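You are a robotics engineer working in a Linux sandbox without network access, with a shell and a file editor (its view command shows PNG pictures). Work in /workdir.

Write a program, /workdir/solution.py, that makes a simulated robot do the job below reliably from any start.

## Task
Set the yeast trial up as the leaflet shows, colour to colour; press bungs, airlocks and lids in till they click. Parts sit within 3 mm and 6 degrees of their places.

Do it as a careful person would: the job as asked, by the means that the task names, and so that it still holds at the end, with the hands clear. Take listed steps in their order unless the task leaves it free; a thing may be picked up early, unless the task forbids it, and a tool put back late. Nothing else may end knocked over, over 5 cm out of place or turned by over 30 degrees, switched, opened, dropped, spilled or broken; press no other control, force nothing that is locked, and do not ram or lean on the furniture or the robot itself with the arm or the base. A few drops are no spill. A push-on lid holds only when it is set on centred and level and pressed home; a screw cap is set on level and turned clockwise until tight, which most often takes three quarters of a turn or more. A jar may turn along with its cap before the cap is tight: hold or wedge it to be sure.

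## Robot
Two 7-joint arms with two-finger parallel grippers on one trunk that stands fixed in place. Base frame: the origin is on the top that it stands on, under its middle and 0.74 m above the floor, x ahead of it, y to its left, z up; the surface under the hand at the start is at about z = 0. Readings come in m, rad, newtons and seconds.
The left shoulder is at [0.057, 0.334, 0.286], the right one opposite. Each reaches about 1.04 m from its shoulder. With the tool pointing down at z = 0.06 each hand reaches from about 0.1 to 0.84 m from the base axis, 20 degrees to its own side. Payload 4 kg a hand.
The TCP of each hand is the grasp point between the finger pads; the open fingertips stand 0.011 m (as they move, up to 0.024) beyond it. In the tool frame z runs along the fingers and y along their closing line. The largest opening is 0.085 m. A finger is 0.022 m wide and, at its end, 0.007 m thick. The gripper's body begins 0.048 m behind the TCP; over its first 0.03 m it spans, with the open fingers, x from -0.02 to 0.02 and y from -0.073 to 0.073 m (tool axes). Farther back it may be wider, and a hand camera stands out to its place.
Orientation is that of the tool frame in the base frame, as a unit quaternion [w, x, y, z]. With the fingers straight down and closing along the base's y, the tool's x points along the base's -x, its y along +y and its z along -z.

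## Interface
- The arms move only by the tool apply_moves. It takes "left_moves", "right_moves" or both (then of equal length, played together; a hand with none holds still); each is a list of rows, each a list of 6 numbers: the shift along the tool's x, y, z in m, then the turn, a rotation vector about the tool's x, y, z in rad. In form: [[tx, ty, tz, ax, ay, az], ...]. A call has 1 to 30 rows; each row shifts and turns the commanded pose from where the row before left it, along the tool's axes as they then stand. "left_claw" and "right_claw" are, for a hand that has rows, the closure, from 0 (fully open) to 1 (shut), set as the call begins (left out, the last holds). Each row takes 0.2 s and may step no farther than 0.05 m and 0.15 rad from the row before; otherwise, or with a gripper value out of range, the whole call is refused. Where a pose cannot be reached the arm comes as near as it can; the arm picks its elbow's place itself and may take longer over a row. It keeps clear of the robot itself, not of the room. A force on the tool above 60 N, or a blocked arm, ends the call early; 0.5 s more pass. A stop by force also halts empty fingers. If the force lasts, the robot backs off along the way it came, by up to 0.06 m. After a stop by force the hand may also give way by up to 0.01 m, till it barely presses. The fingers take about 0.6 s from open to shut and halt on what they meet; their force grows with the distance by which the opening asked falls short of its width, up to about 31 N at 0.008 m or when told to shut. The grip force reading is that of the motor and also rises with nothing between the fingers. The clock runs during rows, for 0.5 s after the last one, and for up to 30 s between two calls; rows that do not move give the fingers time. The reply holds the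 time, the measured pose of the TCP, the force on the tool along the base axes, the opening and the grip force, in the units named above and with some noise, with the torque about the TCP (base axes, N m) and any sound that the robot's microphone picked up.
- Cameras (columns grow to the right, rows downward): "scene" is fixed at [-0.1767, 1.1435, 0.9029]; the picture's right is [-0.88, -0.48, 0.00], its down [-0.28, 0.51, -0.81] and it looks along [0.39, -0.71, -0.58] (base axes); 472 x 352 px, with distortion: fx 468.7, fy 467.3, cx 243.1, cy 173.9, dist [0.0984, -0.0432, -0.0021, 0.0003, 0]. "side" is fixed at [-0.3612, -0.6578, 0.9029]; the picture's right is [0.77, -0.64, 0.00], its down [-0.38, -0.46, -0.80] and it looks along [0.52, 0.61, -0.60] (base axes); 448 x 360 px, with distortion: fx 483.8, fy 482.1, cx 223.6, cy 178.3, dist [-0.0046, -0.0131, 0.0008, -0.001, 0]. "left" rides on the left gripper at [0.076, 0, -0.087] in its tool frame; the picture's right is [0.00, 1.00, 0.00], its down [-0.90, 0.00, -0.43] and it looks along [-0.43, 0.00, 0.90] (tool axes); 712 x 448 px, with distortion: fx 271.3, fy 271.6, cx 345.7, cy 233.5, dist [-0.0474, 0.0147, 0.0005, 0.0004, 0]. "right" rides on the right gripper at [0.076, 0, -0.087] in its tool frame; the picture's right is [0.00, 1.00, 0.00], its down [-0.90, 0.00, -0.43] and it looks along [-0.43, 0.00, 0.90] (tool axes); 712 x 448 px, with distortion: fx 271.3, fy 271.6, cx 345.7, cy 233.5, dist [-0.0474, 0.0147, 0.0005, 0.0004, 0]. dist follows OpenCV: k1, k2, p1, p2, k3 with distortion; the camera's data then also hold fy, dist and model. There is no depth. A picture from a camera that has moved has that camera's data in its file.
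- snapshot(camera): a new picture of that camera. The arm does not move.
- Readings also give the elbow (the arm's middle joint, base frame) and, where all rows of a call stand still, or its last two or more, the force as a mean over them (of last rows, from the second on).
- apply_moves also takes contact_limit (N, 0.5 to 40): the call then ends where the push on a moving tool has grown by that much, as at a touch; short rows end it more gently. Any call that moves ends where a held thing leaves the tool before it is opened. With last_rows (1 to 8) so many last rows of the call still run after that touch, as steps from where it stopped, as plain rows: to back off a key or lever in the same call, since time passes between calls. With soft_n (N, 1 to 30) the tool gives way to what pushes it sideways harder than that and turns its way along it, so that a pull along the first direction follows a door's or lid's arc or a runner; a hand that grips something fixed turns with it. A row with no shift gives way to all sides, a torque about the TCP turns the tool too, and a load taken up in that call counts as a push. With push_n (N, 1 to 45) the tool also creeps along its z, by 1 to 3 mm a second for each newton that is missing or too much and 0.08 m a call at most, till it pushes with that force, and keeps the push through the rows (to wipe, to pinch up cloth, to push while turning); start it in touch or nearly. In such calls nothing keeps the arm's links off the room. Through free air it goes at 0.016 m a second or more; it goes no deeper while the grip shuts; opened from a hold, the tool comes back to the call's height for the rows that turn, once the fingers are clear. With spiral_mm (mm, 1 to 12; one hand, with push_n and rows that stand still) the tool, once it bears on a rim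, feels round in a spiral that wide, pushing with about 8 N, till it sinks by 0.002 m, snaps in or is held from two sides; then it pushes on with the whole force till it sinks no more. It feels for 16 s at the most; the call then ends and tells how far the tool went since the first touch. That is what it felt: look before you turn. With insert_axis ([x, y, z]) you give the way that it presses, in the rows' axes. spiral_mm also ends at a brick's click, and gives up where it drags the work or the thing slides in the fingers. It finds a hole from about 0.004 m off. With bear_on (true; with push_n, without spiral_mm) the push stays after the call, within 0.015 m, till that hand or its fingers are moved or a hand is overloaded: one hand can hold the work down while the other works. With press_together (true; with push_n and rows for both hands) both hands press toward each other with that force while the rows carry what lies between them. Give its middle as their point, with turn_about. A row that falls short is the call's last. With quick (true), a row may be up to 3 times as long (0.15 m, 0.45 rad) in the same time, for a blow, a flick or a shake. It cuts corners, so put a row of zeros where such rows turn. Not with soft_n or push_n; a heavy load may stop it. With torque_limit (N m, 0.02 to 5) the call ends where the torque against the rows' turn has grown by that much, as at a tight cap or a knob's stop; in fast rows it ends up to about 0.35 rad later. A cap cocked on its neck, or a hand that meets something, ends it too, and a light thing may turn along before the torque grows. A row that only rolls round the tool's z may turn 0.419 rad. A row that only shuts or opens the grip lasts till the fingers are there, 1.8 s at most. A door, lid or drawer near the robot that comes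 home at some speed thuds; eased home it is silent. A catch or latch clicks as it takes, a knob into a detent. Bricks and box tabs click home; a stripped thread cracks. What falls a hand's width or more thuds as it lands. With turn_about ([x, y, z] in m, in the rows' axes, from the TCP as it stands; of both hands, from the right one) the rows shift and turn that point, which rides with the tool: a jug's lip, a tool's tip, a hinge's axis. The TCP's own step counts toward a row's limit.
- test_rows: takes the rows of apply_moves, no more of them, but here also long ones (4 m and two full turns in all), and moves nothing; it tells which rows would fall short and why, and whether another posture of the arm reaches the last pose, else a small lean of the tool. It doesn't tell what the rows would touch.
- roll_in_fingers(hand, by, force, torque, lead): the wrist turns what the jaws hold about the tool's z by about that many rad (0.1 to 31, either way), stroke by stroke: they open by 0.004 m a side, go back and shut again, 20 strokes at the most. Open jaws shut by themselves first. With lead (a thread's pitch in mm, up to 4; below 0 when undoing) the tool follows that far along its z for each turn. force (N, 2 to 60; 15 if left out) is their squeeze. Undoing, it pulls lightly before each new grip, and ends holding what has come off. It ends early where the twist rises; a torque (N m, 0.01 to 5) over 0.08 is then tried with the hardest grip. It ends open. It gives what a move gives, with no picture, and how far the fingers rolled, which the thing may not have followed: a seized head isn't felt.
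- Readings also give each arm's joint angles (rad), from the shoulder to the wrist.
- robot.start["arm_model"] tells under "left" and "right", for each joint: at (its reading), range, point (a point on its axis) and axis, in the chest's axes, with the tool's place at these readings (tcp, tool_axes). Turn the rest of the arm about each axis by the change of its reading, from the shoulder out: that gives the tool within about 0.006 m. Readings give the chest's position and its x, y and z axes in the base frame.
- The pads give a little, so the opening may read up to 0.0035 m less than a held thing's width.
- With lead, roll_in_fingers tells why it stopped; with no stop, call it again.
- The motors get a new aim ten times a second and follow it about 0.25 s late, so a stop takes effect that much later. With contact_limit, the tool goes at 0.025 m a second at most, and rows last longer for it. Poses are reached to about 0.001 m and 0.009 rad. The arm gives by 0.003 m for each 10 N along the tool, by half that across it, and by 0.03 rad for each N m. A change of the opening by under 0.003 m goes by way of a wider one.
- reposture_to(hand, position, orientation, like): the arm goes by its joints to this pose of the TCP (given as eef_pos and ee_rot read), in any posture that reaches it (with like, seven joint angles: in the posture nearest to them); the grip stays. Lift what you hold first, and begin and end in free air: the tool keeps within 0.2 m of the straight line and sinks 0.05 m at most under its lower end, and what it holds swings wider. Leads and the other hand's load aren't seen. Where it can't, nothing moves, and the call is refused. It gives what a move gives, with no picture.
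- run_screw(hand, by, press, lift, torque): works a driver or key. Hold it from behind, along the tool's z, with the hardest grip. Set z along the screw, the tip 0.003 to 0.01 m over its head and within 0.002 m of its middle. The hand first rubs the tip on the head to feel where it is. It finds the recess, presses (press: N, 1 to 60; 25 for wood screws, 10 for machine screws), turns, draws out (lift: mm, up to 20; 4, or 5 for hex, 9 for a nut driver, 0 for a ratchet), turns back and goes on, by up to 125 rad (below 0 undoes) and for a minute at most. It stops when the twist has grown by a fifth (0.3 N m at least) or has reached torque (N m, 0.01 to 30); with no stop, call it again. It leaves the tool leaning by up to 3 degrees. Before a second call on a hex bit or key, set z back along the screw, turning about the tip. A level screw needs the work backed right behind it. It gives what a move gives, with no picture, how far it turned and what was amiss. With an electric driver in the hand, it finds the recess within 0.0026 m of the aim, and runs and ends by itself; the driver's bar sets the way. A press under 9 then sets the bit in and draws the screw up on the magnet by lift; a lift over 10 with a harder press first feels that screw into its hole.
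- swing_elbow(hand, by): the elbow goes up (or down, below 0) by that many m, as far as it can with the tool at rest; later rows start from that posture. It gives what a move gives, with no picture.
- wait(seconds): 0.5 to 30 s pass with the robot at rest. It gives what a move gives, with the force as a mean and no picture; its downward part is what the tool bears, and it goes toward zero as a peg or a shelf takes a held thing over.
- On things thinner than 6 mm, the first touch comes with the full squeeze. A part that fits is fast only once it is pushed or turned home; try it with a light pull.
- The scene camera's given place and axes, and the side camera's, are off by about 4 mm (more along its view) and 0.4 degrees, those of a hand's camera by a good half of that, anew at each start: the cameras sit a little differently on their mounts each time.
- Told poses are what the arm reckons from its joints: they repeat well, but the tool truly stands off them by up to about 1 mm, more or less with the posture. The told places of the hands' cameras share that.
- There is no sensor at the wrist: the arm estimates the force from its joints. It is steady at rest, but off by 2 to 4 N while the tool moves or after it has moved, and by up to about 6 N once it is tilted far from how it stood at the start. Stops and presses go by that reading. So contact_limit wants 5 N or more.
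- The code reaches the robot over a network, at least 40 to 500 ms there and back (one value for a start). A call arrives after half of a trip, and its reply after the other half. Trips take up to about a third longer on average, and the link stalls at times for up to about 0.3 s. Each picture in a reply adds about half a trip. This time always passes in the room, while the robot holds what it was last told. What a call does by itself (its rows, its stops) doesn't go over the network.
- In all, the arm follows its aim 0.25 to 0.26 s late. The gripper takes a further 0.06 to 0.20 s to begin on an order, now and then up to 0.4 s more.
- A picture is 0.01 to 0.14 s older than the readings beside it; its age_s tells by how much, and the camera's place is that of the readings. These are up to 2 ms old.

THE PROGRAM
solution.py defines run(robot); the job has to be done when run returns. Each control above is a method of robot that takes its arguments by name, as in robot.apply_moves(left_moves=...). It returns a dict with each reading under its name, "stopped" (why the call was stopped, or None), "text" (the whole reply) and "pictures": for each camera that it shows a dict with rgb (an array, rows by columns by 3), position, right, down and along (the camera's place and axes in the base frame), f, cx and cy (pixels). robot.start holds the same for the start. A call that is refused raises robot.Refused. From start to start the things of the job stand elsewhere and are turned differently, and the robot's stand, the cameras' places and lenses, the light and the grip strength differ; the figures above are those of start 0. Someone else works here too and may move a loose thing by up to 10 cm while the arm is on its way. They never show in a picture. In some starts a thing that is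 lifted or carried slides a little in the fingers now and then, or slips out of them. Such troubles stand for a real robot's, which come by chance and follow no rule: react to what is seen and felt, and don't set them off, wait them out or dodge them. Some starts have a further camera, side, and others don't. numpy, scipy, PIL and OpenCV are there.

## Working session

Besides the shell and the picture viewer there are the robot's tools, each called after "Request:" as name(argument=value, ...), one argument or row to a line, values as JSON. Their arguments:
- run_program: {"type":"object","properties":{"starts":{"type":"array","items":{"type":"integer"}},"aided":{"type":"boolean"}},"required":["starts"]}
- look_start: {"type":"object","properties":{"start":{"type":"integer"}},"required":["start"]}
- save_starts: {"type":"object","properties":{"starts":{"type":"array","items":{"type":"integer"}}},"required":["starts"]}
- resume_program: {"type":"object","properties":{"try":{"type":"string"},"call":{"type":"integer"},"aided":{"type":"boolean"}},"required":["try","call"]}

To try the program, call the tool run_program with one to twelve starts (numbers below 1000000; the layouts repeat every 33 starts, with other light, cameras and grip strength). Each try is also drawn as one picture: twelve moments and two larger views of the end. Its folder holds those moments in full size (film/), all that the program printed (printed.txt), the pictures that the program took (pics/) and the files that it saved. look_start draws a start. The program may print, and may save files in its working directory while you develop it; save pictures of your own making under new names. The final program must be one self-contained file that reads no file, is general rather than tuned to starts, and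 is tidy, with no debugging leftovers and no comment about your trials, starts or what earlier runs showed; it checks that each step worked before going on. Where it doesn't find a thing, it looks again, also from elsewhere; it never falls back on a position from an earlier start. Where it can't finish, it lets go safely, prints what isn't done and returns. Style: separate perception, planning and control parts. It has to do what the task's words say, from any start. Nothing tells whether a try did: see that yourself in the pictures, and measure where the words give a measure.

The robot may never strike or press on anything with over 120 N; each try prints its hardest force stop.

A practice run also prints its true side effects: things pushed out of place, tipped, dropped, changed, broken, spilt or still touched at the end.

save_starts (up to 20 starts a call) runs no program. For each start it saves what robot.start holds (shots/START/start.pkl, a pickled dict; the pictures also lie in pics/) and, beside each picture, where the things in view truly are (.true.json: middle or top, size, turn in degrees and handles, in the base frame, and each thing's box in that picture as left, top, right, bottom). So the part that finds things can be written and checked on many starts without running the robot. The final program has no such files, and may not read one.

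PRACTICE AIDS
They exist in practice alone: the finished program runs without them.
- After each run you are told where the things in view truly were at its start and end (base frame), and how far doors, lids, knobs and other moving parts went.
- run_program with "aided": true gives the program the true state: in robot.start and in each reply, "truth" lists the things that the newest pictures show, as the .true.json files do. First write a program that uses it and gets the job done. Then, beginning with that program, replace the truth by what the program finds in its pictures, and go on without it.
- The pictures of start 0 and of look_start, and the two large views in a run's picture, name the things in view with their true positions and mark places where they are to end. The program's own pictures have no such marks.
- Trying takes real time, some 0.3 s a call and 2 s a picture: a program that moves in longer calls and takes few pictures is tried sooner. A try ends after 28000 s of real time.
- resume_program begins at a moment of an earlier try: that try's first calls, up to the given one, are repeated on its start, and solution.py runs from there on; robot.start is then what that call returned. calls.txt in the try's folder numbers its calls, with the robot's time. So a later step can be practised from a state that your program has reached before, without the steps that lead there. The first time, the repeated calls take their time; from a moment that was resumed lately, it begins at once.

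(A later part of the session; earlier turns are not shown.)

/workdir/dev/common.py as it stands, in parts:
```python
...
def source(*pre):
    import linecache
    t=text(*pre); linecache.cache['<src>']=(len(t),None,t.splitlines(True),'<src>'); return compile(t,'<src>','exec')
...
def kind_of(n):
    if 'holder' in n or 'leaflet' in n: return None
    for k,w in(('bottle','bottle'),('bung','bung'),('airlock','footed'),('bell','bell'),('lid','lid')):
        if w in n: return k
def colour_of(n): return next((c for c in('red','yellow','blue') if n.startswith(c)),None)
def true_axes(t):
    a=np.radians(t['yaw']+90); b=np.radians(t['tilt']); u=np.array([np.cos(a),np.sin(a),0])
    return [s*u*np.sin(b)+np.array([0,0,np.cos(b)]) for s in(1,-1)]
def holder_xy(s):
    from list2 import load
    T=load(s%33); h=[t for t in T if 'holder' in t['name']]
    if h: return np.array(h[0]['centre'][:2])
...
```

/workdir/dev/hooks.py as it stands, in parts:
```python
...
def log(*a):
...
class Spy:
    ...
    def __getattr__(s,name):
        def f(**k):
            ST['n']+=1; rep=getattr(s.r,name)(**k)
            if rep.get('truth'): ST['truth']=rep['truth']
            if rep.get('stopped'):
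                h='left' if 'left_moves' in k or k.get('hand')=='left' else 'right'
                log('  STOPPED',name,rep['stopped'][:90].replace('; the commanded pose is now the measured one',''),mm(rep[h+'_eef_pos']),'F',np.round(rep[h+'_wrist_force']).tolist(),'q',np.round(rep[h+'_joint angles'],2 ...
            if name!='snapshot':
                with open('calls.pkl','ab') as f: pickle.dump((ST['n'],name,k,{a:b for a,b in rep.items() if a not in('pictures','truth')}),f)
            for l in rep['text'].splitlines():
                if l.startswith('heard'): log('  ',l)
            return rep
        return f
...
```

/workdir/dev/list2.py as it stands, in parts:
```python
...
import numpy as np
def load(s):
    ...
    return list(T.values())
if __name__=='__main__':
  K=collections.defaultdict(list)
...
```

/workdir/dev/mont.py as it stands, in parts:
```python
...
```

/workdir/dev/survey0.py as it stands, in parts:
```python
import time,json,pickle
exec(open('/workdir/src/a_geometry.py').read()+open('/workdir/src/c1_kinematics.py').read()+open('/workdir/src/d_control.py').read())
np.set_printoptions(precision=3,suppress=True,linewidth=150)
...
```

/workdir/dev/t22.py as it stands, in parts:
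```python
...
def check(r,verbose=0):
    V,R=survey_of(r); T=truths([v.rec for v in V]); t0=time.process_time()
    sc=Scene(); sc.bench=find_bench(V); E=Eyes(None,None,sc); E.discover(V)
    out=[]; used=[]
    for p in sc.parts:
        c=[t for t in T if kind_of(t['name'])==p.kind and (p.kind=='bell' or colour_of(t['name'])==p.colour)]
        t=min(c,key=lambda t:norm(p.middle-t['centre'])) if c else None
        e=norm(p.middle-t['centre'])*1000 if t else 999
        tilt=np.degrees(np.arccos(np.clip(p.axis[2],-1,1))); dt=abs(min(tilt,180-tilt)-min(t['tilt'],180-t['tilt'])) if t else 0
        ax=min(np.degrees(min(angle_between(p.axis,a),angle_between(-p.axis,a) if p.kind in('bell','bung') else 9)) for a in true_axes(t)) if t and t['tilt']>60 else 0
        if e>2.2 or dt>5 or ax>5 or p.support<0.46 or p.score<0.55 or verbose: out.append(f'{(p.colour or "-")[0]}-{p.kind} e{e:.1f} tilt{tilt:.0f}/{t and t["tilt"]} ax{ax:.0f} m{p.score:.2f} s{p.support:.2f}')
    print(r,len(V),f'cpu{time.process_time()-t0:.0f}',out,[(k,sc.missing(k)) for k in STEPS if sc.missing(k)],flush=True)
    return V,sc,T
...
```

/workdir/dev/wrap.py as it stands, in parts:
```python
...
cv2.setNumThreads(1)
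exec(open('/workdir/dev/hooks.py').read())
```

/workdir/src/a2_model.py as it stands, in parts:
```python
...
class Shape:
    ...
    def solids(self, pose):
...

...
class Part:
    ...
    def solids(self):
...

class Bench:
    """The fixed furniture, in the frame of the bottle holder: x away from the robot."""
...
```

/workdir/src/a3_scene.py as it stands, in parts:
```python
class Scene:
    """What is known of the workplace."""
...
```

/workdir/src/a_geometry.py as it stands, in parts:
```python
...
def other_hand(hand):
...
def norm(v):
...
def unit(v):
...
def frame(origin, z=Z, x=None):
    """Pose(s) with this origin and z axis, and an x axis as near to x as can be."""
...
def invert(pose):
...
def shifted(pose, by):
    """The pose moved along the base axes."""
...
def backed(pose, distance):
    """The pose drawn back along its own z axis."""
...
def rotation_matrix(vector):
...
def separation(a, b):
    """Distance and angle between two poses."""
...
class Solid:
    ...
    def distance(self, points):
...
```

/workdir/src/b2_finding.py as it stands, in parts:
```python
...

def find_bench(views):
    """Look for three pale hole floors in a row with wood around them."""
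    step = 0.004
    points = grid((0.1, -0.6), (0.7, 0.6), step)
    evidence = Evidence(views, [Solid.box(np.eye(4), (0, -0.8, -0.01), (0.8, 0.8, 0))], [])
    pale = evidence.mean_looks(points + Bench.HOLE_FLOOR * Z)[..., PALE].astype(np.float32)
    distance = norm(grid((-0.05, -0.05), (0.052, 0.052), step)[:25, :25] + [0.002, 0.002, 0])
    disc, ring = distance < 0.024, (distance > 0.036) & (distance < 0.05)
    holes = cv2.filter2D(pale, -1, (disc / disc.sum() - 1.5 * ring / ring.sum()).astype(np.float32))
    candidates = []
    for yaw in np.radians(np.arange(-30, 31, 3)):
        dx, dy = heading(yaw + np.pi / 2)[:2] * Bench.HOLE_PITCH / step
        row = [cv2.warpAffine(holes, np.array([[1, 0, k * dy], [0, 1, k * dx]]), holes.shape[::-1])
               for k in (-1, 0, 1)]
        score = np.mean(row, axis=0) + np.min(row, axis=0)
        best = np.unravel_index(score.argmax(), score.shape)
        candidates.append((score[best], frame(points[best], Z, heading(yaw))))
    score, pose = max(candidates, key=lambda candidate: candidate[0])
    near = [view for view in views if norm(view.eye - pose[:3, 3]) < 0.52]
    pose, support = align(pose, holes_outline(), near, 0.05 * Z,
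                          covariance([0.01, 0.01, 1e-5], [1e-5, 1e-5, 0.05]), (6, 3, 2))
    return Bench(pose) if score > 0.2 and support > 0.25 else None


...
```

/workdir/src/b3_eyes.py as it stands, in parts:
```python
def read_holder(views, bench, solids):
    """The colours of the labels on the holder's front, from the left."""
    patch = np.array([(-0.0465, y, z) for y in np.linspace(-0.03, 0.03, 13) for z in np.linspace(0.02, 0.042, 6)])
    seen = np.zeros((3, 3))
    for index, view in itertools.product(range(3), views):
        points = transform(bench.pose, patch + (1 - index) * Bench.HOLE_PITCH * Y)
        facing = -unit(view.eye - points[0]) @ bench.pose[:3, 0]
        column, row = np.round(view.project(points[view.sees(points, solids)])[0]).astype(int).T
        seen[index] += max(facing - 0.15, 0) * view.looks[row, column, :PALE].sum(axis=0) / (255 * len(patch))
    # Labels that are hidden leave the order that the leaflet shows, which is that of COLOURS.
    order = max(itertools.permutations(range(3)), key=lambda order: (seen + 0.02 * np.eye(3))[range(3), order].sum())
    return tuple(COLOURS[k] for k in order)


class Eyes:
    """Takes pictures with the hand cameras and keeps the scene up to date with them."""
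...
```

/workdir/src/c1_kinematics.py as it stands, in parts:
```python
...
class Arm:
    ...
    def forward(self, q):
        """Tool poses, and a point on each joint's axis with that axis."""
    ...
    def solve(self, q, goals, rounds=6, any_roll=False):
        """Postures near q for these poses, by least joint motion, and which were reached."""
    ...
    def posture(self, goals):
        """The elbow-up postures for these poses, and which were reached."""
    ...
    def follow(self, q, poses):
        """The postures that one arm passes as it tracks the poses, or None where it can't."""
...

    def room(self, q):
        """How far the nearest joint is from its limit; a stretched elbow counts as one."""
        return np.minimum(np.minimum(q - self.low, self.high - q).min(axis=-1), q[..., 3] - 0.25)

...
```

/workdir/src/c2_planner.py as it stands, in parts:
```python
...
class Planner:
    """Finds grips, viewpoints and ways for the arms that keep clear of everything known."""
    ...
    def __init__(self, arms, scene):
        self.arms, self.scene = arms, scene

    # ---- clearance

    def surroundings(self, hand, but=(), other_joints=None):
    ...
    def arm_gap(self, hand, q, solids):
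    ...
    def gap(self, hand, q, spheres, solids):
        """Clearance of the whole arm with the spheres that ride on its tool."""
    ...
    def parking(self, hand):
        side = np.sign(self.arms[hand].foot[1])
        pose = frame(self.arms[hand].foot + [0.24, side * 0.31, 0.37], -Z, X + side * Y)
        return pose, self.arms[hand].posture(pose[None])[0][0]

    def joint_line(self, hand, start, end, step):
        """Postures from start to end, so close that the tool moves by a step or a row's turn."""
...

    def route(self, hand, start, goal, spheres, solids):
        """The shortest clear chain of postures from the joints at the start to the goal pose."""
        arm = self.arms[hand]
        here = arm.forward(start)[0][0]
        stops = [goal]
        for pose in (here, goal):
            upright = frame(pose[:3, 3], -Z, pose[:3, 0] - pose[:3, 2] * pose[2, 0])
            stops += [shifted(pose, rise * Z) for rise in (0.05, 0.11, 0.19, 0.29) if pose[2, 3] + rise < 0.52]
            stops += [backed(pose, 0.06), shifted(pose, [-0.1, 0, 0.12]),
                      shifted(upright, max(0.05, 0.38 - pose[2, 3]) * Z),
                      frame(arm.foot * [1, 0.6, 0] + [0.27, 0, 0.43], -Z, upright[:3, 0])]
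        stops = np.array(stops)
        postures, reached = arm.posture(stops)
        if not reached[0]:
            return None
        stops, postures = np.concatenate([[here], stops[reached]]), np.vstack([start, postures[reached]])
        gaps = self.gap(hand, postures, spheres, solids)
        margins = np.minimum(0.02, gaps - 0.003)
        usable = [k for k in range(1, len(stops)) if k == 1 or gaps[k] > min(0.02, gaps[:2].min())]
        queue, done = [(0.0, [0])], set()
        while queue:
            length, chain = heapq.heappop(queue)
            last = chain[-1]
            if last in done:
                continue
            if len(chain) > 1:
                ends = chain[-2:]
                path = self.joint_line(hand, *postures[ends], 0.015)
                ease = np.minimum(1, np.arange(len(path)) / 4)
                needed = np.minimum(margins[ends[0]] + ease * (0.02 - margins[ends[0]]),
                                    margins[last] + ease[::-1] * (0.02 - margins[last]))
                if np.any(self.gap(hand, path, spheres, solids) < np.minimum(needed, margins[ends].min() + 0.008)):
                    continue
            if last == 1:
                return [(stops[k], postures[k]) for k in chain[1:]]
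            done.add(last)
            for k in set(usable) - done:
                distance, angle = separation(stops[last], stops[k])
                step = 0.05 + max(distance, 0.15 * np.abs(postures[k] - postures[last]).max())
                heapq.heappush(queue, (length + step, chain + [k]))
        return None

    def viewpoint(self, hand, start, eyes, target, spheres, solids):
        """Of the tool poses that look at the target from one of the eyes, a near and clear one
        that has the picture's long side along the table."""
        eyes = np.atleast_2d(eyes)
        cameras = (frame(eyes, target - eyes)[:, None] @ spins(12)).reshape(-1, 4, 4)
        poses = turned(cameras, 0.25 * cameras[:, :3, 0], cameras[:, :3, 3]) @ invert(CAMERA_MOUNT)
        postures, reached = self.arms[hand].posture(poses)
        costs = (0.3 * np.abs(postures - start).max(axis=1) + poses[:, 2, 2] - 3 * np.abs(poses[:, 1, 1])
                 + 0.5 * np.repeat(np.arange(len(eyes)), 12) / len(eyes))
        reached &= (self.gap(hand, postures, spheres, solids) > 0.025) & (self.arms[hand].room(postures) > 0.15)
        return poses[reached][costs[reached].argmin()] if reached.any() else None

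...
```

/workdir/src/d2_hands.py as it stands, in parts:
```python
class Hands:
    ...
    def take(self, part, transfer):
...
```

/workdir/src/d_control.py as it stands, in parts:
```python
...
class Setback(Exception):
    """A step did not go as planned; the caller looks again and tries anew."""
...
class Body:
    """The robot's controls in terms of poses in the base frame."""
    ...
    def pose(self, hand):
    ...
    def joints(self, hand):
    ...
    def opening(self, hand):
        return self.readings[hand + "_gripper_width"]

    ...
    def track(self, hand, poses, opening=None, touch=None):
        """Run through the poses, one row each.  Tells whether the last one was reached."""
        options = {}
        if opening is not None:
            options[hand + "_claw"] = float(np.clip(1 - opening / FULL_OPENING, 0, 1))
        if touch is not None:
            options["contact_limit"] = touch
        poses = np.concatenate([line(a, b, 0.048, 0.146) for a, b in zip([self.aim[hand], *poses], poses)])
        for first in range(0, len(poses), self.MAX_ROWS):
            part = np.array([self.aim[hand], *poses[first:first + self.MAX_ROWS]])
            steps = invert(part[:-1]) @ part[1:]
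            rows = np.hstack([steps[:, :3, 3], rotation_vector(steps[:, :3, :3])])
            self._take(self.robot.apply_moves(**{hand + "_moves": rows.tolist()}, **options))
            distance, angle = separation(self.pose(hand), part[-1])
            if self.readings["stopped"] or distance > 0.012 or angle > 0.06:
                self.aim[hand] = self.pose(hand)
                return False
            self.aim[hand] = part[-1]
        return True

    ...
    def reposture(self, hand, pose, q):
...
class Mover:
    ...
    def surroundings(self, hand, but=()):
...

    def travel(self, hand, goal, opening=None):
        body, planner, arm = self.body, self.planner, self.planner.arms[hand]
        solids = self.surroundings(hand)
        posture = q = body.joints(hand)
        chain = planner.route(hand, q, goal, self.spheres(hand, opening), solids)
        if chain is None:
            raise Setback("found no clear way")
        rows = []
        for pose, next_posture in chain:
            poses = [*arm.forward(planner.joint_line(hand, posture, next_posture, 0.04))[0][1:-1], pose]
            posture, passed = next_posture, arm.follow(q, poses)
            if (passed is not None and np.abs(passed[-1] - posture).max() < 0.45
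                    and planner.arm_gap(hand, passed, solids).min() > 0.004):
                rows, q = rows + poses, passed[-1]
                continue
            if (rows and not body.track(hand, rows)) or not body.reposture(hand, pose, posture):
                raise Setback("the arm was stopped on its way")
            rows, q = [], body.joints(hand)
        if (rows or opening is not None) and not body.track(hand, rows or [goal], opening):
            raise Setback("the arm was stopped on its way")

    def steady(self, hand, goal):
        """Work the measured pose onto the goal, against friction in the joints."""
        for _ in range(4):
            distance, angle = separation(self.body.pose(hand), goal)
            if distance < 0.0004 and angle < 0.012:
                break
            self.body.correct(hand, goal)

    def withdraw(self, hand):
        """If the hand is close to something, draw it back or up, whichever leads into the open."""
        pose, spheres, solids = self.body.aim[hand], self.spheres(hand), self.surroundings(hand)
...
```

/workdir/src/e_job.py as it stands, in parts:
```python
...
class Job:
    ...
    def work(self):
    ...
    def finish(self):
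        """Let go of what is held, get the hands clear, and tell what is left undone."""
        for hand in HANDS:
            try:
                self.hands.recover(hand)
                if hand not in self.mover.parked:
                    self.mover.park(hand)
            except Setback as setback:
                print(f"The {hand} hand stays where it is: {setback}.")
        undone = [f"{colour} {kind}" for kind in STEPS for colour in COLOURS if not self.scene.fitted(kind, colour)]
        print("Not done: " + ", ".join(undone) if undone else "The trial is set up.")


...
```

```bash
cd /workdir; python3 - <<'E'
s=open('src/c2_planner.py').read()
s=s.replace("pose = frame(self.arms[hand].foot + [0.24, side * 0.31, 0.37], -Z, X + side * Y)","pose = frame(self.arms[hand].foot + [0.15, side * 0.26, 0.38], -Z, X + 1.7 * side * Y)")
s=s.replace("""                      frame(arm.foot * [1, 0.6, 0] + [0.27, 0, 0.43], -Z, upright[:3, 0])]
""","""                      frame(arm.foot * [1, 0.6, 0] + [0.27, 0, 0.43], -Z, upright[:3, 0]),
                      frame(arm.foot + 0.3 * unit((pose[:3, 3] - arm.foot) * [1, 1, 0]) + 0.4 * Z, -Z, upright[:3, 0])]
""")
open('src/c2_planner.py','w').write(s)
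E
cat > dev/mock.py <<'E'
from common import *
from list2 import load
exec(source())
def true_pose(t,B,flip):
    k=kind_of(t['name']); a=true_axes(t)[flip]
    if k=='lid' and t['tilt']>5:
        u=max([X,-X,Y,-Y],key=lambda a:B.board.distance(np.array(t['centre'])*[1,1,0]+a*[.02,.02,0])); b=np.radians(t['tilt']); a=u*np.sin(b)+Z*np.cos(b)
    return frame(np.array(t['centre'])-a*SHAPES[k].length/2,a)
def nm(p): return f'{(p.colour or "-")[0]}-{p.kind}'
class Refused(Exception): pass
class Mock:
    Refused=Refused
    def __init__(s,n):
        s.start=pickle.load(open(f'/workdir/shots/{n%33}/start.pkl','rb')); s.arms={h:Arm(s.start,h) for h in HANDS}
        s.q={h:np.array(s.start[h+'_joint angles']) for h in HANDS}; s.open=dict(left=.085,right=.085); s.t=0; s.n=0; s.rep=0; s.width=0; s.notes=[]
        s.aim={h:Body.pose(type('B',(),dict(readings=s.start))(),h) for h in HANDS}; s.true=Scene(); s.true.bench=Bench(frame([*holder_xy(n),0])); s.least=1
    def reply(s,text=''):
        r=dict(text=text,stopped=None,time_s=s.t); s.n+=1
        for h in HANDS:
            P=s.aim[h]; v=cv2.Rodrigues(P[:3,:3])[0].ravel()
            r.update({h+'_eef_pos':P[:3,3].copy(),h+'_ee_rot':np.append(np.cos(norm(v)/2),np.sin(norm(v)/2)*unit(v)),h+'_joint angles':s.q[h],h+'_gripper_width':s.open[h],h+'_wrist_force':np.zeros(3),h+'_moment':np.zeros(3)})
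        return r
    def check(s,h,Q):
        sol=s.true.bench.room+s.true.bench.stand+CAMERA_POST+s.arms[other_hand(h)].solids(s.q[other_hand(h)])
        s.least=min(s.least,s.job.planner.gap(h,np.array(Q),HAND_SPHERES,sol).min())
    def apply_moves(s,**k):
        h='left' if 'left_moves' in k else 'right'; Q=[]
        if h+'_claw' in k: s.open[h]=max(.085*(1-k[h+'_claw']),s.width if k[h+'_claw']>.99 else 0); s.t+=.8
        for r in k[h+'_moves']:
            D=frame(r[:3]); D[:3,:3]=rotation_matrix(np.array(r[3:])); P=s.aim[h]@D
            q,ok=s.arms[h].solve(s.q[h],P[None])
            if not ok[0] and separation(s.arms[h].forward(q)[0][0],P)[0]>.004: s.notes.append('SHORT'); break
            s.aim[h],s.q[h]=P,q[0]; Q.append(q[0]); s.t+=max(.2,norm(np.array(r[:3]))/.025*('contact_limit' in k))
        s.t+=.9
        if Q: s.check(h,Q)
        return s.reply('heard: snap' if k.get('contact_limit',0)>12 else '')
    def reposture_to(s,hand,position,orientation,like):
        s.check(hand,np.linspace(s.q[hand],like,20)); s.t+=2+np.abs(s.q[hand]-like).max()*1.5; s.rep+=1
        s.q[hand]=np.array(like); s.aim[hand]=Body.pose(type('B',(),dict(readings={hand+'_ee_rot':orientation,hand+'_eef_pos':position}))(),hand); return s.reply()
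class MV:
    def __init__(s,tool): s.tool=tool; s.occluders=[]; s.eye=(tool@CAMERA_MOUNT)[:3,3]
def play(n,flip=0,edit=None):
    m=Mock(n); B=m.true.bench; T=[Part(kind_of(t['name']),colour_of(t['name']),true_pose(t,B,flip)) for t in load(n%33) if kind_of(t['name'])]
    if edit: edit(T,B)
    G=globals(); G['find_bench']=lambda v:B; G['read_holder']=lambda *a:COLOURS
    shots=[]
    def shot(s,h): m.t+=.5; shots.append(h); return s.body.pose(h)
    def disc(s,*a): s.scene.parts+=[p for p in T if p not in s.scene.parts]
    Eyes.shot=shot; Eyes.calibrate=lambda *a:0; Eyes.view=lambda s,h,sh=None:MV(s.shot(h) if sh is None else sh); Eyes.discover=disc
    for k,f in dict(vanished=lambda *a:[],refit=lambda *a:True,in_hand=lambda s,p,v,e:e,refit_stack=lambda *a:1,refit_holder=lambda s,*a:B.pose,shows=lambda *a:True,surprises=lambda *a:[]).items(): setattr(Eyes,k,f)
    class J(Job):
        def attempt(s,p,t,c=None):
            m.width=t.width; H=invert(p.pose)@t.take
            if not t.final or t.cost>2.5: m.notes.append(f"{nm(p)} {t.hand[0]} {'fit' if t.final else 'down'} c{t.cost:.1f} phi{np.degrees(np.arctan2(-H[2,0],-H[2,2])):.0f} lean{np.degrees(np.arccos(-t.take[2,2])):.0f}")
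            return Job.attempt(s,p,t,c)
        def note(s,e): m.notes.append(f'SETBACK {e}')
        def survey(s): Job.survey(s); m.notes.append(f'{len(shots)}v{m.t:.0f}s')
    t0=time.process_time(); j=m.job=J(m)
    try: j.work()
    except (Stuck,Setback) as e: m.notes.append(f'STUCK {e}')
    import io,contextlib
    with contextlib.redirect_stdout(io.StringIO()) as o: j.finish()
    print(n,f'cpu{time.process_time()-t0:.0f} t{m.t:.0f} rep{m.rep} gap{m.least*1000:.0f}','; '.join(m.notes[:14]),'' if o.getvalue().startswith('The trial') else o.getvalue()[:60],flush=True)
if __name__=='__main__':
    for n in sys.argv[1:]: play(int(n),int(os.environ.get('FLIP',0)))
E
export OPENBLAS_NUM_THREADS=1; (python3 dev/mock.py 0 2 4 6 8 10 12 14 > /tmp/m1 2>&1 &  python3 dev/mock.py 1 3 5 7 9 11 13 15 > /tmp/m2 2>&1; wait); cat /tmp/m1 /tmp/m2
```

```text
0 cpu29 t736 rep12 gap20 12v75s; y-bung r down c0.2 phi15 lean15 
2 cpu0 t0 rep0 gap1000 STUCK the right hand can't get a view of the table The left hand stays where it is: found no clear way.
The rig
4 cpu24 t657 rep15 gap22 12v68s; y-bung l down c0.2 phi30 lean30 
6 cpu24 t656 rep9 gap15 12v79s 
8 cpu30 t611 rep8 gap21 12v70s; --bell r down c0.2 phi15 lean15; r-airlock r down c3.0 phi90 lean15; SETBACK found no clear way; SETBACK found no clear way; SETBACK found no clear way; SETBACK found no clear way; SETBACK found no clear way; SETBACK found no clear way; SETBACK found no clear way; STUCK the lid for the yellow bottle won't go in Not done: red lid, yellow lid, blue lid

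10 cpu27 t641 rep12 gap23 12v76s 
12 cpu33 t780 rep10 gap-1 12v70s; --bell l down c0.1 phi15 lean15; --bell l down c0.1 phi15 lean15; y-bung r down c3.3 phi-60 lean24 
14 cpu28 t785 rep12 gap7 12v70s; y-bung r down c0.1 phi15 lean15; r-airlock l down c4.7 phi-110 lean35 
1 cpu28 t695 rep10 gap21 12v74s; r-airlock r down c2.5 phi-60 lean30 
3 cpu27 t682 rep9 gap16 12v72s; y-bottle l down c4.9 phi-90 lean0 
5 cpu33 t625 rep7 gap23 12v72s; y-bung l fit c3.1 phi75 lean18; r-bung l down c2.4 phi45 lean39; --bell l fit c2.7 phi-60 lean60; SETBACK found no clear way; SETBACK found no clear way; SETBACK found no clear way; SETBACK found no clear way; SETBACK found no clear way; SETBACK found no clear way; SETBACK found no clear way; STUCK the lid for the red bottle won't go in Not done: red lid, blue lid

7 cpu24 t700 rep11 gap16 12v74s; y-bung l fit c2.7 phi75 lean17 
9 cpu16 t437 rep20 gap30 12v72s; y-lid l down c0.8 phi30 lean30; STUCK the airlock for the yellow bottle won't go in Not done: red airlock, yellow airlock, blue airlock, red bel
11 cpu29 t736 rep8 gap12 8v57s; r-bung r down c0.1 phi30 lean30; y-airlock r down c4.0 phi90 lean0 
13 cpu36 t417 rep9 gap25 12v74s; y-bung r down c0.2 phi15 lean15; SETBACK found no clear way; SETBACK found no clear way; SETBACK found no clear way; SETBACK found no clear way; SETBACK found no clear way; SETBACK found no clear way; SETBACK found no clear way; STUCK the airlock for the red bottle won't go in Not done: red airlock, blue airlock, red bell, yellow bell, 
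15 cpu24 t729 rep15 gap27 12v69s; --bell r down c0.1 phi15 lean15 
```

```bash
cd /workdir; cat > dev/t23.py <<'E'
from mock import *
import mock
_r=Planner.route
def route(s,hand,start,goal,spheres,solids):
    r=_r(s,hand,start,goal,spheres,solids)
    if r is None:
        arm=s.arms[hand]; q,ok=arm.posture(goal[None]); B=s.scene.bench.pose[:3,3] if s.scene.bench else 0
        print('NOWAY',hand,'from',arm.forward(start)[0][0][:3,3]-B,start.round(1),'to',goal[:3,3]-B,goal[:3,2].round(1),q.round(1),ok,'gaps',[(f(hand,x,*a,solids)).round(3) for x in (start[None],q) for f,a in((s.gap,[spheres]),(s.arm_gap,[]))],len(spheres))
        raise SystemExit
    return r
Planner.route=route
_c=Mock.check
def check(s,h,Q):
    l=s.least; _c(s,h,Q)
    if s.least<min(l,0.012): print('LOW',s.least,h,s.aim[h][:3,3]-s.true.bench.pose[:3,3],len(Q),traceback.extract_stack()[-5].name,traceback.extract_stack()[-4].name)
import traceback
Mock.check=check
for n in sys.argv[1:]:
    try: play(int(n))
    except SystemExit: pass
E
export OPENBLAS_NUM_THREADS=1; (python3 dev/t23.py 2 8 12 > /tmp/m1 2>&1 &  python3 dev/t23.py 5 13 14 11 > /tmp/m2 2>&1; wait); cat /tmp/m1 /tmp/m2
```

```text
NOWAY left from [0.4498 0.0994 0.3091] [ 0.2  0.4 -0.4  1.4  0.2  1.4  2.5] to [0.2099 0.5899 0.38  ] [-0. -0. -1.] [[-0.5 -0.1  0.5  1.7  0.   1.5 -0. ]] [ True] gaps [array([-0.027]), array([-0.027]), array([0.03]), array([0.03])] 66
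NOWAY right from [-0.1898 -0.6199  0.38  ] [-0.6 -0.   0.4  1.7  0.   1.5 -0. ] to [ 0.1458 -0.339   0.1206] [-0.3 -0.1 -1. ] [[0.1 0.8 0.  1.3 0.1 1.3 2.5]] [ True] gaps [array([0.03]), array([0.03]), array([0.03]), array([0.03])] 120
LOW -0.0011298553352945204 right [ 0.0564 -0.0859  0.363 ] 20 aim_camera travel
12 cpu31 t780 rep10 gap-1 12v70s; --bell l down c0.1 phi15 lean15; --bell l down c0.1 phi15 lean15; y-bung r down c3.3 phi-60 lean24 
NOWAY right from [-0.1901 -0.72    0.38  ] [-0.3 -0.1  0.7  1.7  0.   1.5 -0. ] to [ 0.1211 -0.3963  0.1273] [-0.2 -0.1 -1. ] [[ 0.1  0.7 -0.   1.4  0.   1.3  0.1]] [ True] gaps [array([0.03]), array([0.03]), array([0.03]), array([0.03])] 120
NOWAY right from [-0.0308  0.0308  0.2841] [ 1.   0.8 -0.6  1.   0.8  1.8  0.9] to [ 0.1522 -0.4213  0.1381] [-0.1  0.5 -0.9] [[-0.3  0.8 -0.1  1.4 -0.4  1.3 -0.8]] [ True] gaps [array([0.03]), array([0.03]), array([0.03]), array([0.03])] 120
LOW 0.007271425218528197 left [ 0.0883 -0.1339  0.0481] 4 correct move
14 cpu27 t785 rep12 gap7 12v70s; y-bung r down c0.1 phi15 lean15; r-airlock l down c4.7 phi-110 lean35 
NOWAY right from [ 0.5024 -0.2056  0.2677] [-0.3  0.6 -1.   1.5  0.5  1.4  2.4] to [ 0.2758 -0.62    0.2969] [ 0.5  0.  -0.9] [[-0.6  0.   0.8  2.  -0.6  1.1  1.6]] [ True] gaps [array([-0.]), array([-0.]), array([0.03]), array([0.03])] 120
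```

```bash
cd /workdir; python3 - <<'E'
s=open('src/c2_planner.py').read()
a=s.index("    def route(self"); b=s.index("    def viewpoint(")
s=s[:a]+'''    def route(self, hand, start, goal, spheres, solids):
        """A clear chain of (pose, posture) from the joints at the start to the goal pose, or None."""
        arm = self.arms[hand]
        here = arm.forward(start)[0][0]
        stops = [goal]
        for pose in (here, goal):
            upright = frame(pose[:3, 3], -Z, pose[:3, 0] - pose[:3, 2] * pose[2, 0])
            inward = arm.foot + 0.3 * unit((pose[:3, 3] - arm.foot) * [1, 1, 0])
            stops += [shifted(pose, rise * Z) for rise in (0.05, 0.11, 0.19)]
            stops += [backed(pose, 0.06), shifted(pose, [-0.1, 0, 0]), shifted(pose, [-0.1, 0, 0.12]),
                      shifted(upright, max(0.05, 0.38 - pose[2, 3]) * Z)]
            stops += [frame(inward + height * Z, -Z, upright[:3, 0]) for height in (0.29, 0.4)]
        for _ in range(3):
            chain = self._shortest_chain(hand, start, np.array(stops), spheres, solids)
            if chain:
                return chain
            picks = np.array(stops)[self.random.integers(len(stops), size=25)]
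            stops += list(shifted(picks, self.random.normal([-0.02, 0, 0.02], 0.07, (len(picks), 3))))
        return None

    def _shortest_chain(self, hand, start, stops, spheres, solids):
        """The shortest way to the first of the stops, by any of the others."""
        arm, wanted = self.arms[hand], 0.02
        postures, reached = arm.posture(stops)
        if not reached[0]:
            return None
        stops = np.concatenate([arm.forward(start)[0], stops[reached]])
        postures = np.vstack([start, postures[reached]])
        gaps = self.gap(hand, postures, spheres, solids)
        margins = np.minimum(wanted, gaps - 0.003)
        usable = {k for k in range(1, len(stops)) if k == 1 or gaps[k] > min(wanted, gaps[:2].min())}
        distances = separation(stops[:, None], stops)[0]
        lengths = 0.05 + np.maximum(distances, 0.15 * np.abs(postures[:, None] - postures).max(axis=-1))

        def clear(a, b):
            """Near an end that is close to something, the way may be as close as that end."""
            path = self.joint_line(hand, postures[a], postures[b], 0.015)
            gain = 0.004 * np.arange(len(path))
            needed = np.minimum(margins[a] + gain, margins[b] + gain[::-1])
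            needed = np.minimum(needed, np.clip(margins[[a, b]].min() + 0.008, 0.012, wanted))
            return np.all(self.gap(hand, path, spheres, solids) >= needed)
        queue, done = [(0.0, 0.0, [0])], set()
        while queue:
            _, length, chain = heapq.heappop(queue)
            last = chain[-1]
            if last in done or (last and not clear(*chain[-2:])):
                continue
            if last == 1:
                return [(stops[k], postures[k]) for k in chain[1:]]
            done.add(last)
            for k in usable - done:
                total = length + lengths[last, k]
                heapq.heappush(queue, (total + (k != 1) * lengths[k, 1], total, chain + [k]))
        return None

'''+s[b:]
s=s.replace("""        self.arms, self.scene = arms, scene

    # ---- clearance""","""        self.arms, self.scene = arms, scene
        self.random = np.random.default_rng(0)

    # ---- clearance""")
open('src/c2_planner.py','w').write(s)

s=open('src/c1_kinematics.py').read()
s=s.replace('''    def room(self, q):''','''    def alike(self, a, b):
        """Whether two postures for one pose have the elbow and the wrist about the same."""
        elbows = self.forward([a, b])[1][:, 3]
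        return norm(elbows[0] - elbows[1]) < 0.07 and np.abs(a - b)[3:].max() < 0.45

    def room(self, q):''')
open('src/c1_kinematics.py','w').write(s)

s=open('src/d_control.py').read()
a=s.index("    def travel(self"); b=s.index("    def steady(")
s=s[:a]+'''    def travel(self, hand, goal, opening=None):
        """Go to the goal by rows where the arm then keeps a good posture, else by its joints."""
        body, planner, arm = self.body, self.planner, self.planner.arms[hand]
        solids, spheres, q = self.surroundings(hand), self.spheres(hand, opening), body.joints(hand)
        chain = planner.route(hand, q, goal, spheres, solids)
        if chain is None:
            raise Setback("found no clear way")

        def require(arrived):
            if not arrived:
                raise Setback("the arm was stopped on its way")
        rows = []
        for (here, posture), (pose, next_posture) in itertools.pairwise([(body.aim[hand], q), *chain]):
            line_up = planner.joint_line(hand, posture, next_posture, 0.04)
            poses = [*arm.forward(line_up)[0][1:-1], pose]
            passed = arm.follow(q, poses)
            least = min(0.015, planner.gap(hand, line_up, spheres, solids).min() - 0.004)
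            if (passed is not None and arm.alike(passed[-1], next_posture)
                    and planner.arm_gap(hand, passed, solids).min() > least):
                rows, q = rows + poses, passed[-1]
                continue
            require(not rows or body.track(hand, rows))
            swing = planner.joint_line(hand, body.joints(hand), next_posture, 0.015)
            if planner.gap(hand, swing, spheres, solids).min() < least:
                require(body.reposture(hand, here, posture))
            require(body.reposture(hand, pose, next_posture))
            rows, q = [], body.joints(hand)
        if rows or opening is not None:
            require(body.track(hand, rows or [goal], opening))

'''+s[b:]
open('src/d_control.py','w').write(s)
E
export OPENBLAS_NUM_THREADS=1; (python3 dev/t23.py `seq 0 2 32` > /tmp/m1 2>&1 &  python3 dev/t23.py `seq 1 2 31` > /tmp/m2 2>&1; wait); cat /tmp/m1 /tmp/m2 | cut -c1-330
```

```text
0 cpu24 t723 rep8 gap21 12v70s; y-bung r down c0.2 phi15 lean15 
2 cpu25 t757 rep15 gap25 12v81s; --bell l down c0.1 phi15 lean15; b-airlock l down c3.0 phi90 lean15 
4 cpu23 t647 rep10 gap24 12v64s; y-bung l down c0.2 phi30 lean30 
6 cpu22 t650 rep6 gap14 12v70s 
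8 cpu26 t724 rep10 gap15 12v66s; --bell r down c0.2 phi15 lean15; r-airlock r down c3.0 phi90 lean15 
10 cpu24 t640 rep8 gap23 12v70s 
12 cpu29 t762 rep8 gap17 12v75s; --bell l down c0.1 phi15 lean15; --bell l down c0.1 phi15 lean15; y-bung r down c3.3 phi-60 lean24 
LOW 0.00727536836832671 left [ 0.0883 -0.1339  0.0481] 3 correct move
14 cpu24 t779 rep10 gap7 12v74s; y-bung r down c0.1 phi15 lean15; r-airlock l down c4.7 phi-110 lean35 
16 cpu21 t668 rep11 gap21 12v72s 
18 cpu20 t665 rep11 gap25 12v67s; y-airlock l down c5.5 phi-90 lean30 
20 cpu24 t665 rep9 gap21 12v75s; --bell r fit c3.4 phi75 lean20 
22 cpu24 t700 rep10 gap21 12v68s; r-bottle l down c4.6 phi-90 lean0 
24 cpu18 t531 rep12 gap28 12v72s; r-bottle l down c5.2 phi90 lean15; STUCK the airlock for the blue bottle won't go in Not done: blue airlock, red bell, yellow bell, blue bell, re
26 cpu17 t674 rep11 gap19 12v71s 
NOWAY left from [-0.207  -0.247   0.0799] [ 1.6  1.2 -0.5  1.3  1.1  1.8 -2.7] to [-0.125  -0.225   0.1513] [-0. -0. -1.] [[ 1.   0.6 -0.3  1.5  0.2  1.  -0.1]] [ True] gaps [array([0.026]), array([0.03]), array([0.03]), array([0.03])] 120
30 cpu20 t687 rep11 gap22 12v70s; y-bung l down c0.2 phi30 lean30 
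32 cpu18 t719 rep9 gap17 12v69s; y-airlock r down c2.2 phi90 lean0 
1 cpu22 t690 rep9 gap21 12v79s; r-airlock r down c2.5 phi-60 lean30 
3 cpu22 t667 rep6 gap16 12v69s; y-bottle l down c4.9 phi-90 lean0 
5 cpu27 t698 rep5 gap23 12v70s; y-bung l fit c3.1 phi75 lean18; r-bung l down c2.4 phi45 lean39; --bell l fit c2.7 phi-60 lean60 
7 cpu21 t693 rep11 gap18 12v73s; y-bung l fit c2.7 phi75 lean17 
9 cpu16 t410 rep8 gap30 12v78s; y-lid l down c0.8 phi30 lean30; STUCK the airlock for the yellow bottle won't go in Not done: red airlock, yellow airlock, blue airlock, red bel
11 cpu27 t745 rep14 gap12 12v78s; r-bung r down c0.1 phi30 lean30; y-airlock r down c4.0 phi90 lean0 
13 cpu27 t705 rep7 gap24 12v68s; y-bung r down c0.2 phi15 lean15 
15 cpu23 t722 rep15 gap27 12v67s; --bell r down c0.1 phi15 lean15 
LOW -0.02825505416167596 right [ 0.1434 -0.1079  0.3077] 20 aim_camera travel
17 cpu23 t690 rep8 gap-28 12v80s 
19 cpu37 t830 rep13 gap12 12v67s; y-bung l down c0.1 phi15 lean15; b-lid r down c2.7 phi-75 lean38; y-bottle l down c4.8 phi-110 lean20; r-airlock l down c3.5 phi-75 lean15; b-lid r fit c2.8 phi-75 lean15 
21 cpu22 t735 rep11 gap18 12v66s; r-airlock r down c2.0 phi-90 lean14; --bell l down c2.5 phi45 lean44 
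23 cpu20 t618 rep11 gap17 12v75s 
25 cpu19 t629 rep8 gap22 12v70s 
27 cpu26 t744 rep7 gap24 12v68s; --bell r down c0.1 phi15 lean15; y-airlock r down c0.8 phi110 lean25 
29 cpu22 t693 rep11 gap19 12v64s; y-bottle l down c5.1 phi-90 lean0 
31 cpu23 t716 rep8 gap25 12v70s; y-airlock r down c0.6 phi110 lean20; --bell r fit c3.3 phi75 lean20 
```

```bash
cd /workdir; sed -i 's/            if planner.gap(hand, swing, spheres, solids).min() < least:/            if rows and planner.gap(hand, swing, spheres, solids).min() < least:/' src/d_control.py; python3 - <<'E'
s=open('dev/hooks.py').read()
s=s.replace("""                if l.startswith('heard')""","""                if l.startswith('heard')""").replace("if l.startswith('heard'): log('  ',l)","""if l.startswith('heard'): log('  ',l)
                if 'leant' in l: log('  LEANT',l); ST.setdefault('sb',[]).append(f"{l}@{ST['n']}")""")
open('dev/hooks.py','w').write(s)
E
grep -n leant dev/hooks.py
```

```text
19:                if 'leant' in l: log('  LEANT',l); ST.setdefault('sb',[]).append(f"{l}@{ST['n']}")
```

Request:
run_program(
  starts=[6,1],
  aided=true,
)

```text
start 6: the program ran to its end; ended at 1472 s after 1130 calls; force stops 0; side effects: none; picture: runs/015_start6/film.png
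truly, at the start (base frame, m): red-labelled trial bottle middle [0.201, 0.409, 0.08], turned -87.0 degrees; airlock bell middle [0.128, 0.189, 0.03], turned -53.0 degrees; yellow-labelled trial bottle middle [0.293, 0.473, 0.08], turned 156.0 degrees; airlock bell middle [0.368, -0.182, 0.03], turned 61.0 degrees; blue-labelled trial bottle middle [0.239, 0.198, 0.08], turned 8.0 degrees; airlock bell middle [0.195, -0.116, 0.03], turned 65.0 degrees; red bung middle [0.378, 0.402, 0.027], turned -70.0 degrees; red-footed airlock middle [0.471, -0.164, 0.044], turned 136.0 degrees; red airlock lid middle [0.446, -0.105, 0.019], turned -11.0 degrees; yellow bung middle [0.173, 0.135, 0.027], turned 154.0 degrees; yellow-footed airlock middle [0.446, -0.239, 0.028], turned 125.0 degrees; yellow airlock lid middle [0.402, -0.298, 0.019], turned -109.0 degrees; blue bung middle [0.322, 0.39, 0.027], turned -105.0 degrees; blue-footed airlock middle [0.287, -0.086, 0.028], turned 127.0 degrees; blue airlock lid middle [0.184, -0.025, 0.019], turned 38.0 degrees; yeast trial leaflet middle [0.587, 0.13, 0.233], turned -90.0 degrees
truly, at the end (base frame, m): red-labelled trial bottle middle [0.349, 0.221, 0.088], turned -150.0 degrees; airlock bell middle [0.128, 0.189, 0.03], turned -53.0 degrees; yellow-labelled trial bottle middle [0.35, 0.129, 0.088], turned 89.0 degrees; airlock bell middle [0.368, -0.182, 0.03], turned 61.0 degrees; blue-labelled trial bottle middle [0.349, 0.038, 0.088], turned -7.0 degrees; airlock bell middle [0.195, -0.116, 0.03], turned 65.0 degrees; red bung middle [0.349, 0.221, 0.154], turned -100.0 degrees; red-footed airlock middle [0.471, -0.164, 0.044], turned 136.0 degrees; red airlock lid middle [0.446, -0.105, 0.019], turned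 -11.0 degrees; yellow bung middle [0.196, 0.171, 0.024], turned -3.0 degrees; yellow-footed airlock middle [0.195, 0.132, 0.029], turned -4.0 degrees; yellow airlock lid middle [0.402, -0.298, 0.019], turned -109.0 degrees; blue bung middle [0.349, 0.038, 0.154], turned -164.0 degrees; blue-footed airlock middle [0.285, -0.084, 0.028], turned 127.0 degrees; blue airlock lid middle [0.184, -0.025, 0.019], turned 38.0 degrees; pink straining cloth middle [0.001, -0.579, 0.013], its own corners [[0.084, -0.698, 0.001], [0.1, -0.479, 0.002], [-0.069, -0.453, 0.002], [-0.074, -0.687, 0.001]], 37% lying open
truly, parts that move: door lever turns from 0 (shut) to 40 (open) degrees: -0 at the start, -0 to -0 on the way, -0 at the end
Giving up: the airlock for the yellow bottle won't go in.
Not done: red airlock, yellow airlock, blue airlock, red bell, yellow bell, blue bell, red lid, yellow lid, blue lid
wall2767 cpu72 ['blocked airlock', 'blocked airlock', 'blocked airlock', 'blocked airlock', 'blocked airlock', 'blocked airlock', 'blocked airlock', 'blocked airlock', "the airlock won't go in@366", 'blocked airlock', 'blocked airlock', 'blocked airlock', 'blocked airlock', 'blocked airlock', 'blocked airlock', 'blocked airlock', 'blocked airlock', "the airlock won't go in@493", 'blocked airlock', 'blocked airlock', 'blocked airlock', 'blocked airlock', 'blocked airlock', 'blocked airlock', 'blocked airlock', 'blocked airlock', "the airlock won't go in@618", 'blocked airlock', 'blocked airlock', 'blocked airlock', 'blocked airlock', 'blocked airlock', 'blocked airlock', 'blocked airlock', 'blocked airlock', "the airlock won't go in@742", 'blocked airlock', 'blocked airlock', 'blocked airlock', 'blocked airlock', 'blocked airlock', 'blocked airlock', 'blocked airlock', 'blocked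 airlock', "the airlock won't go in@872", 'blocked airlock', 'blocked airlock', 'blocked airlock', 'blocked airlock', 'blocked airlock', 'blocked airlock', 'blocked airlock', 'blocked airlock', "the airlock won't go in@992", 'blocked airlock', 'blocked airlock', 'blocked airlock', 'blocked airlock', 'blocked airlock', 'blocked airlock', 'blocked airlock', 'blocked airlock', "the airlock won't go in@1121"]

start 1: the program ran to its end; ended at 1297 s after 1072 calls; force stops 0; side effects: none; picture: runs/015_start1/film.png
truly, at the start (base frame, m): red-labelled trial bottle middle [0.488, 0.268, 0.068], turned 103.0 degrees; airlock bell middle [0.476, -0.523, 0.018], turned -33.0 degrees; yellow-labelled trial bottle middle [0.256, 0.133, 0.08], turned 82.0 degrees; airlock bell middle [0.275, -0.371, 0.03], turned 47.0 degrees; blue-labelled trial bottle middle [0.168, 0.102, 0.08], turned 105.0 degrees; airlock bell middle [0.439, -0.317, 0.03], turned -28.0 degrees; red bung middle [0.27, 0.015, 0.027], turned 9.0 degrees; red-footed airlock middle [0.344, -0.354, 0.028], turned -128.0 degrees; red airlock lid middle [0.231, -0.201, 0.019], turned 52.0 degrees; yellow bung middle [0.283, 0.273, 0.027], turned -99.0 degrees; yellow-footed airlock middle [0.197, -0.141, 0.028], turned 23.0 degrees; yellow airlock lid middle [0.433, -0.417, 0.019], turned -53.0 degrees; blue bung middle [0.39, 0.35, 0.015], turned 123.0 degrees; blue-footed airlock middle [0.209, -0.528, 0.028], turned 170.0 degrees; blue airlock lid middle [0.171, -0.293, 0.019], turned 50.0 degrees; yeast trial leaflet middle [0.584, -0.127, 0.233], turned -88.0 degrees
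truly, at the end (base frame, m): red-labelled trial bottle middle [0.349, -0.03, 0.088], turned 58.0 degrees; airlock bell middle [0.476, -0.523, 0.018], turned -33.0 degrees; yellow-labelled trial bottle middle [0.351, -0.122, 0.088], turned 51.0 degrees; airlock bell middle [0.275, -0.371, 0.03], turned 47.0 degrees; blue-labelled trial bottle middle [0.349, -0.212, 0.088], turned 45.0 degrees; airlock bell middle [0.439, -0.317, 0.03], turned -28.0 degrees; red bung middle [0.349, -0.03, 0.154], turned 39.0 degrees; red-footed airlock middle [0.346, -0.352, 0.028], turned -128.0 degrees; red airlock lid middle [0.231, -0.201, 0.019], turned 52.0 degrees; yellow bung middle [0.177, -0.159, 0.024], turned -174.0 degrees; yellow-footed airlock middle [0.176, -0.121, 0.029], turned -178.0 degrees; yellow airlock lid middle [0.433, -0.417, 0.019], turned -53.0 degrees; blue bung middle [0.349, -0.212, 0.154], turned 64.0 degrees; blue-footed airlock middle [0.212, -0.529, 0.028], turned 170.0 degrees; blue airlock lid middle [0.171, -0.293, 0.019], turned 50.0 degrees
truly, parts that move: door lever turns from 0 (shut) to 40 (open) degrees: -0 at the start, -0 to -0 on the way, -0 at the end
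Giving up: the airlock for the yellow bottle won't go in.
Not done: red airlock, yellow airlock, blue airlock, red bell, yellow bell, blue bell, red lid, yellow lid, blue lid
wall2473 cpu64 ['blocked airlock', 'blocked airlock', 'blocked airlock', 'blocked airlock', 'blocked airlock', 'blocked airlock', 'blocked airlock', 'blocked airlock', "the airlock won't go in@306", 'blocked airlock', 'blocked airlock', 'blocked airlock', 'blocked airlock', 'blocked airlock', 'blocked airlock', 'blocked airlock', 'blocked airlock', "the airlock won't go in@436", 'blocked airlock', 'blocked airlock', 'blocked airlock', 'blocked airlock', 'blocked airlock', 'blocked airlock', 'blocked airlock', 'blocked airlock', "the airlock won't go in@562", 'blocked airlock', 'blocked airlock', 'blocked airlock', 'blocked airlock', 'blocked airlock', 'blocked airlock', 'blocked airlock', 'blocked airlock', "the airlock won't go in@691", 'blocked airlock', 'blocked airlock', 'blocked airlock', 'blocked airlock', 'blocked airlock', 'blocked airlock', 'blocked airlock', 'blocked airlock', "the airlock won't go in@816", 'blocked airlock', 'blocked airlock', 'blocked airlock', 'blocked airlock', 'blocked airlock', 'blocked airlock', 'blocked airlock', 'blocked airlock', "the airlock won't go in@940", 'blocked airlock', 'blocked airlock', 'blocked airlock', 'blocked airlock', 'blocked airlock', 'blocked airlock', 'blocked airlock', 'blocked airlock', "the airlock won't go in@1063"]
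```

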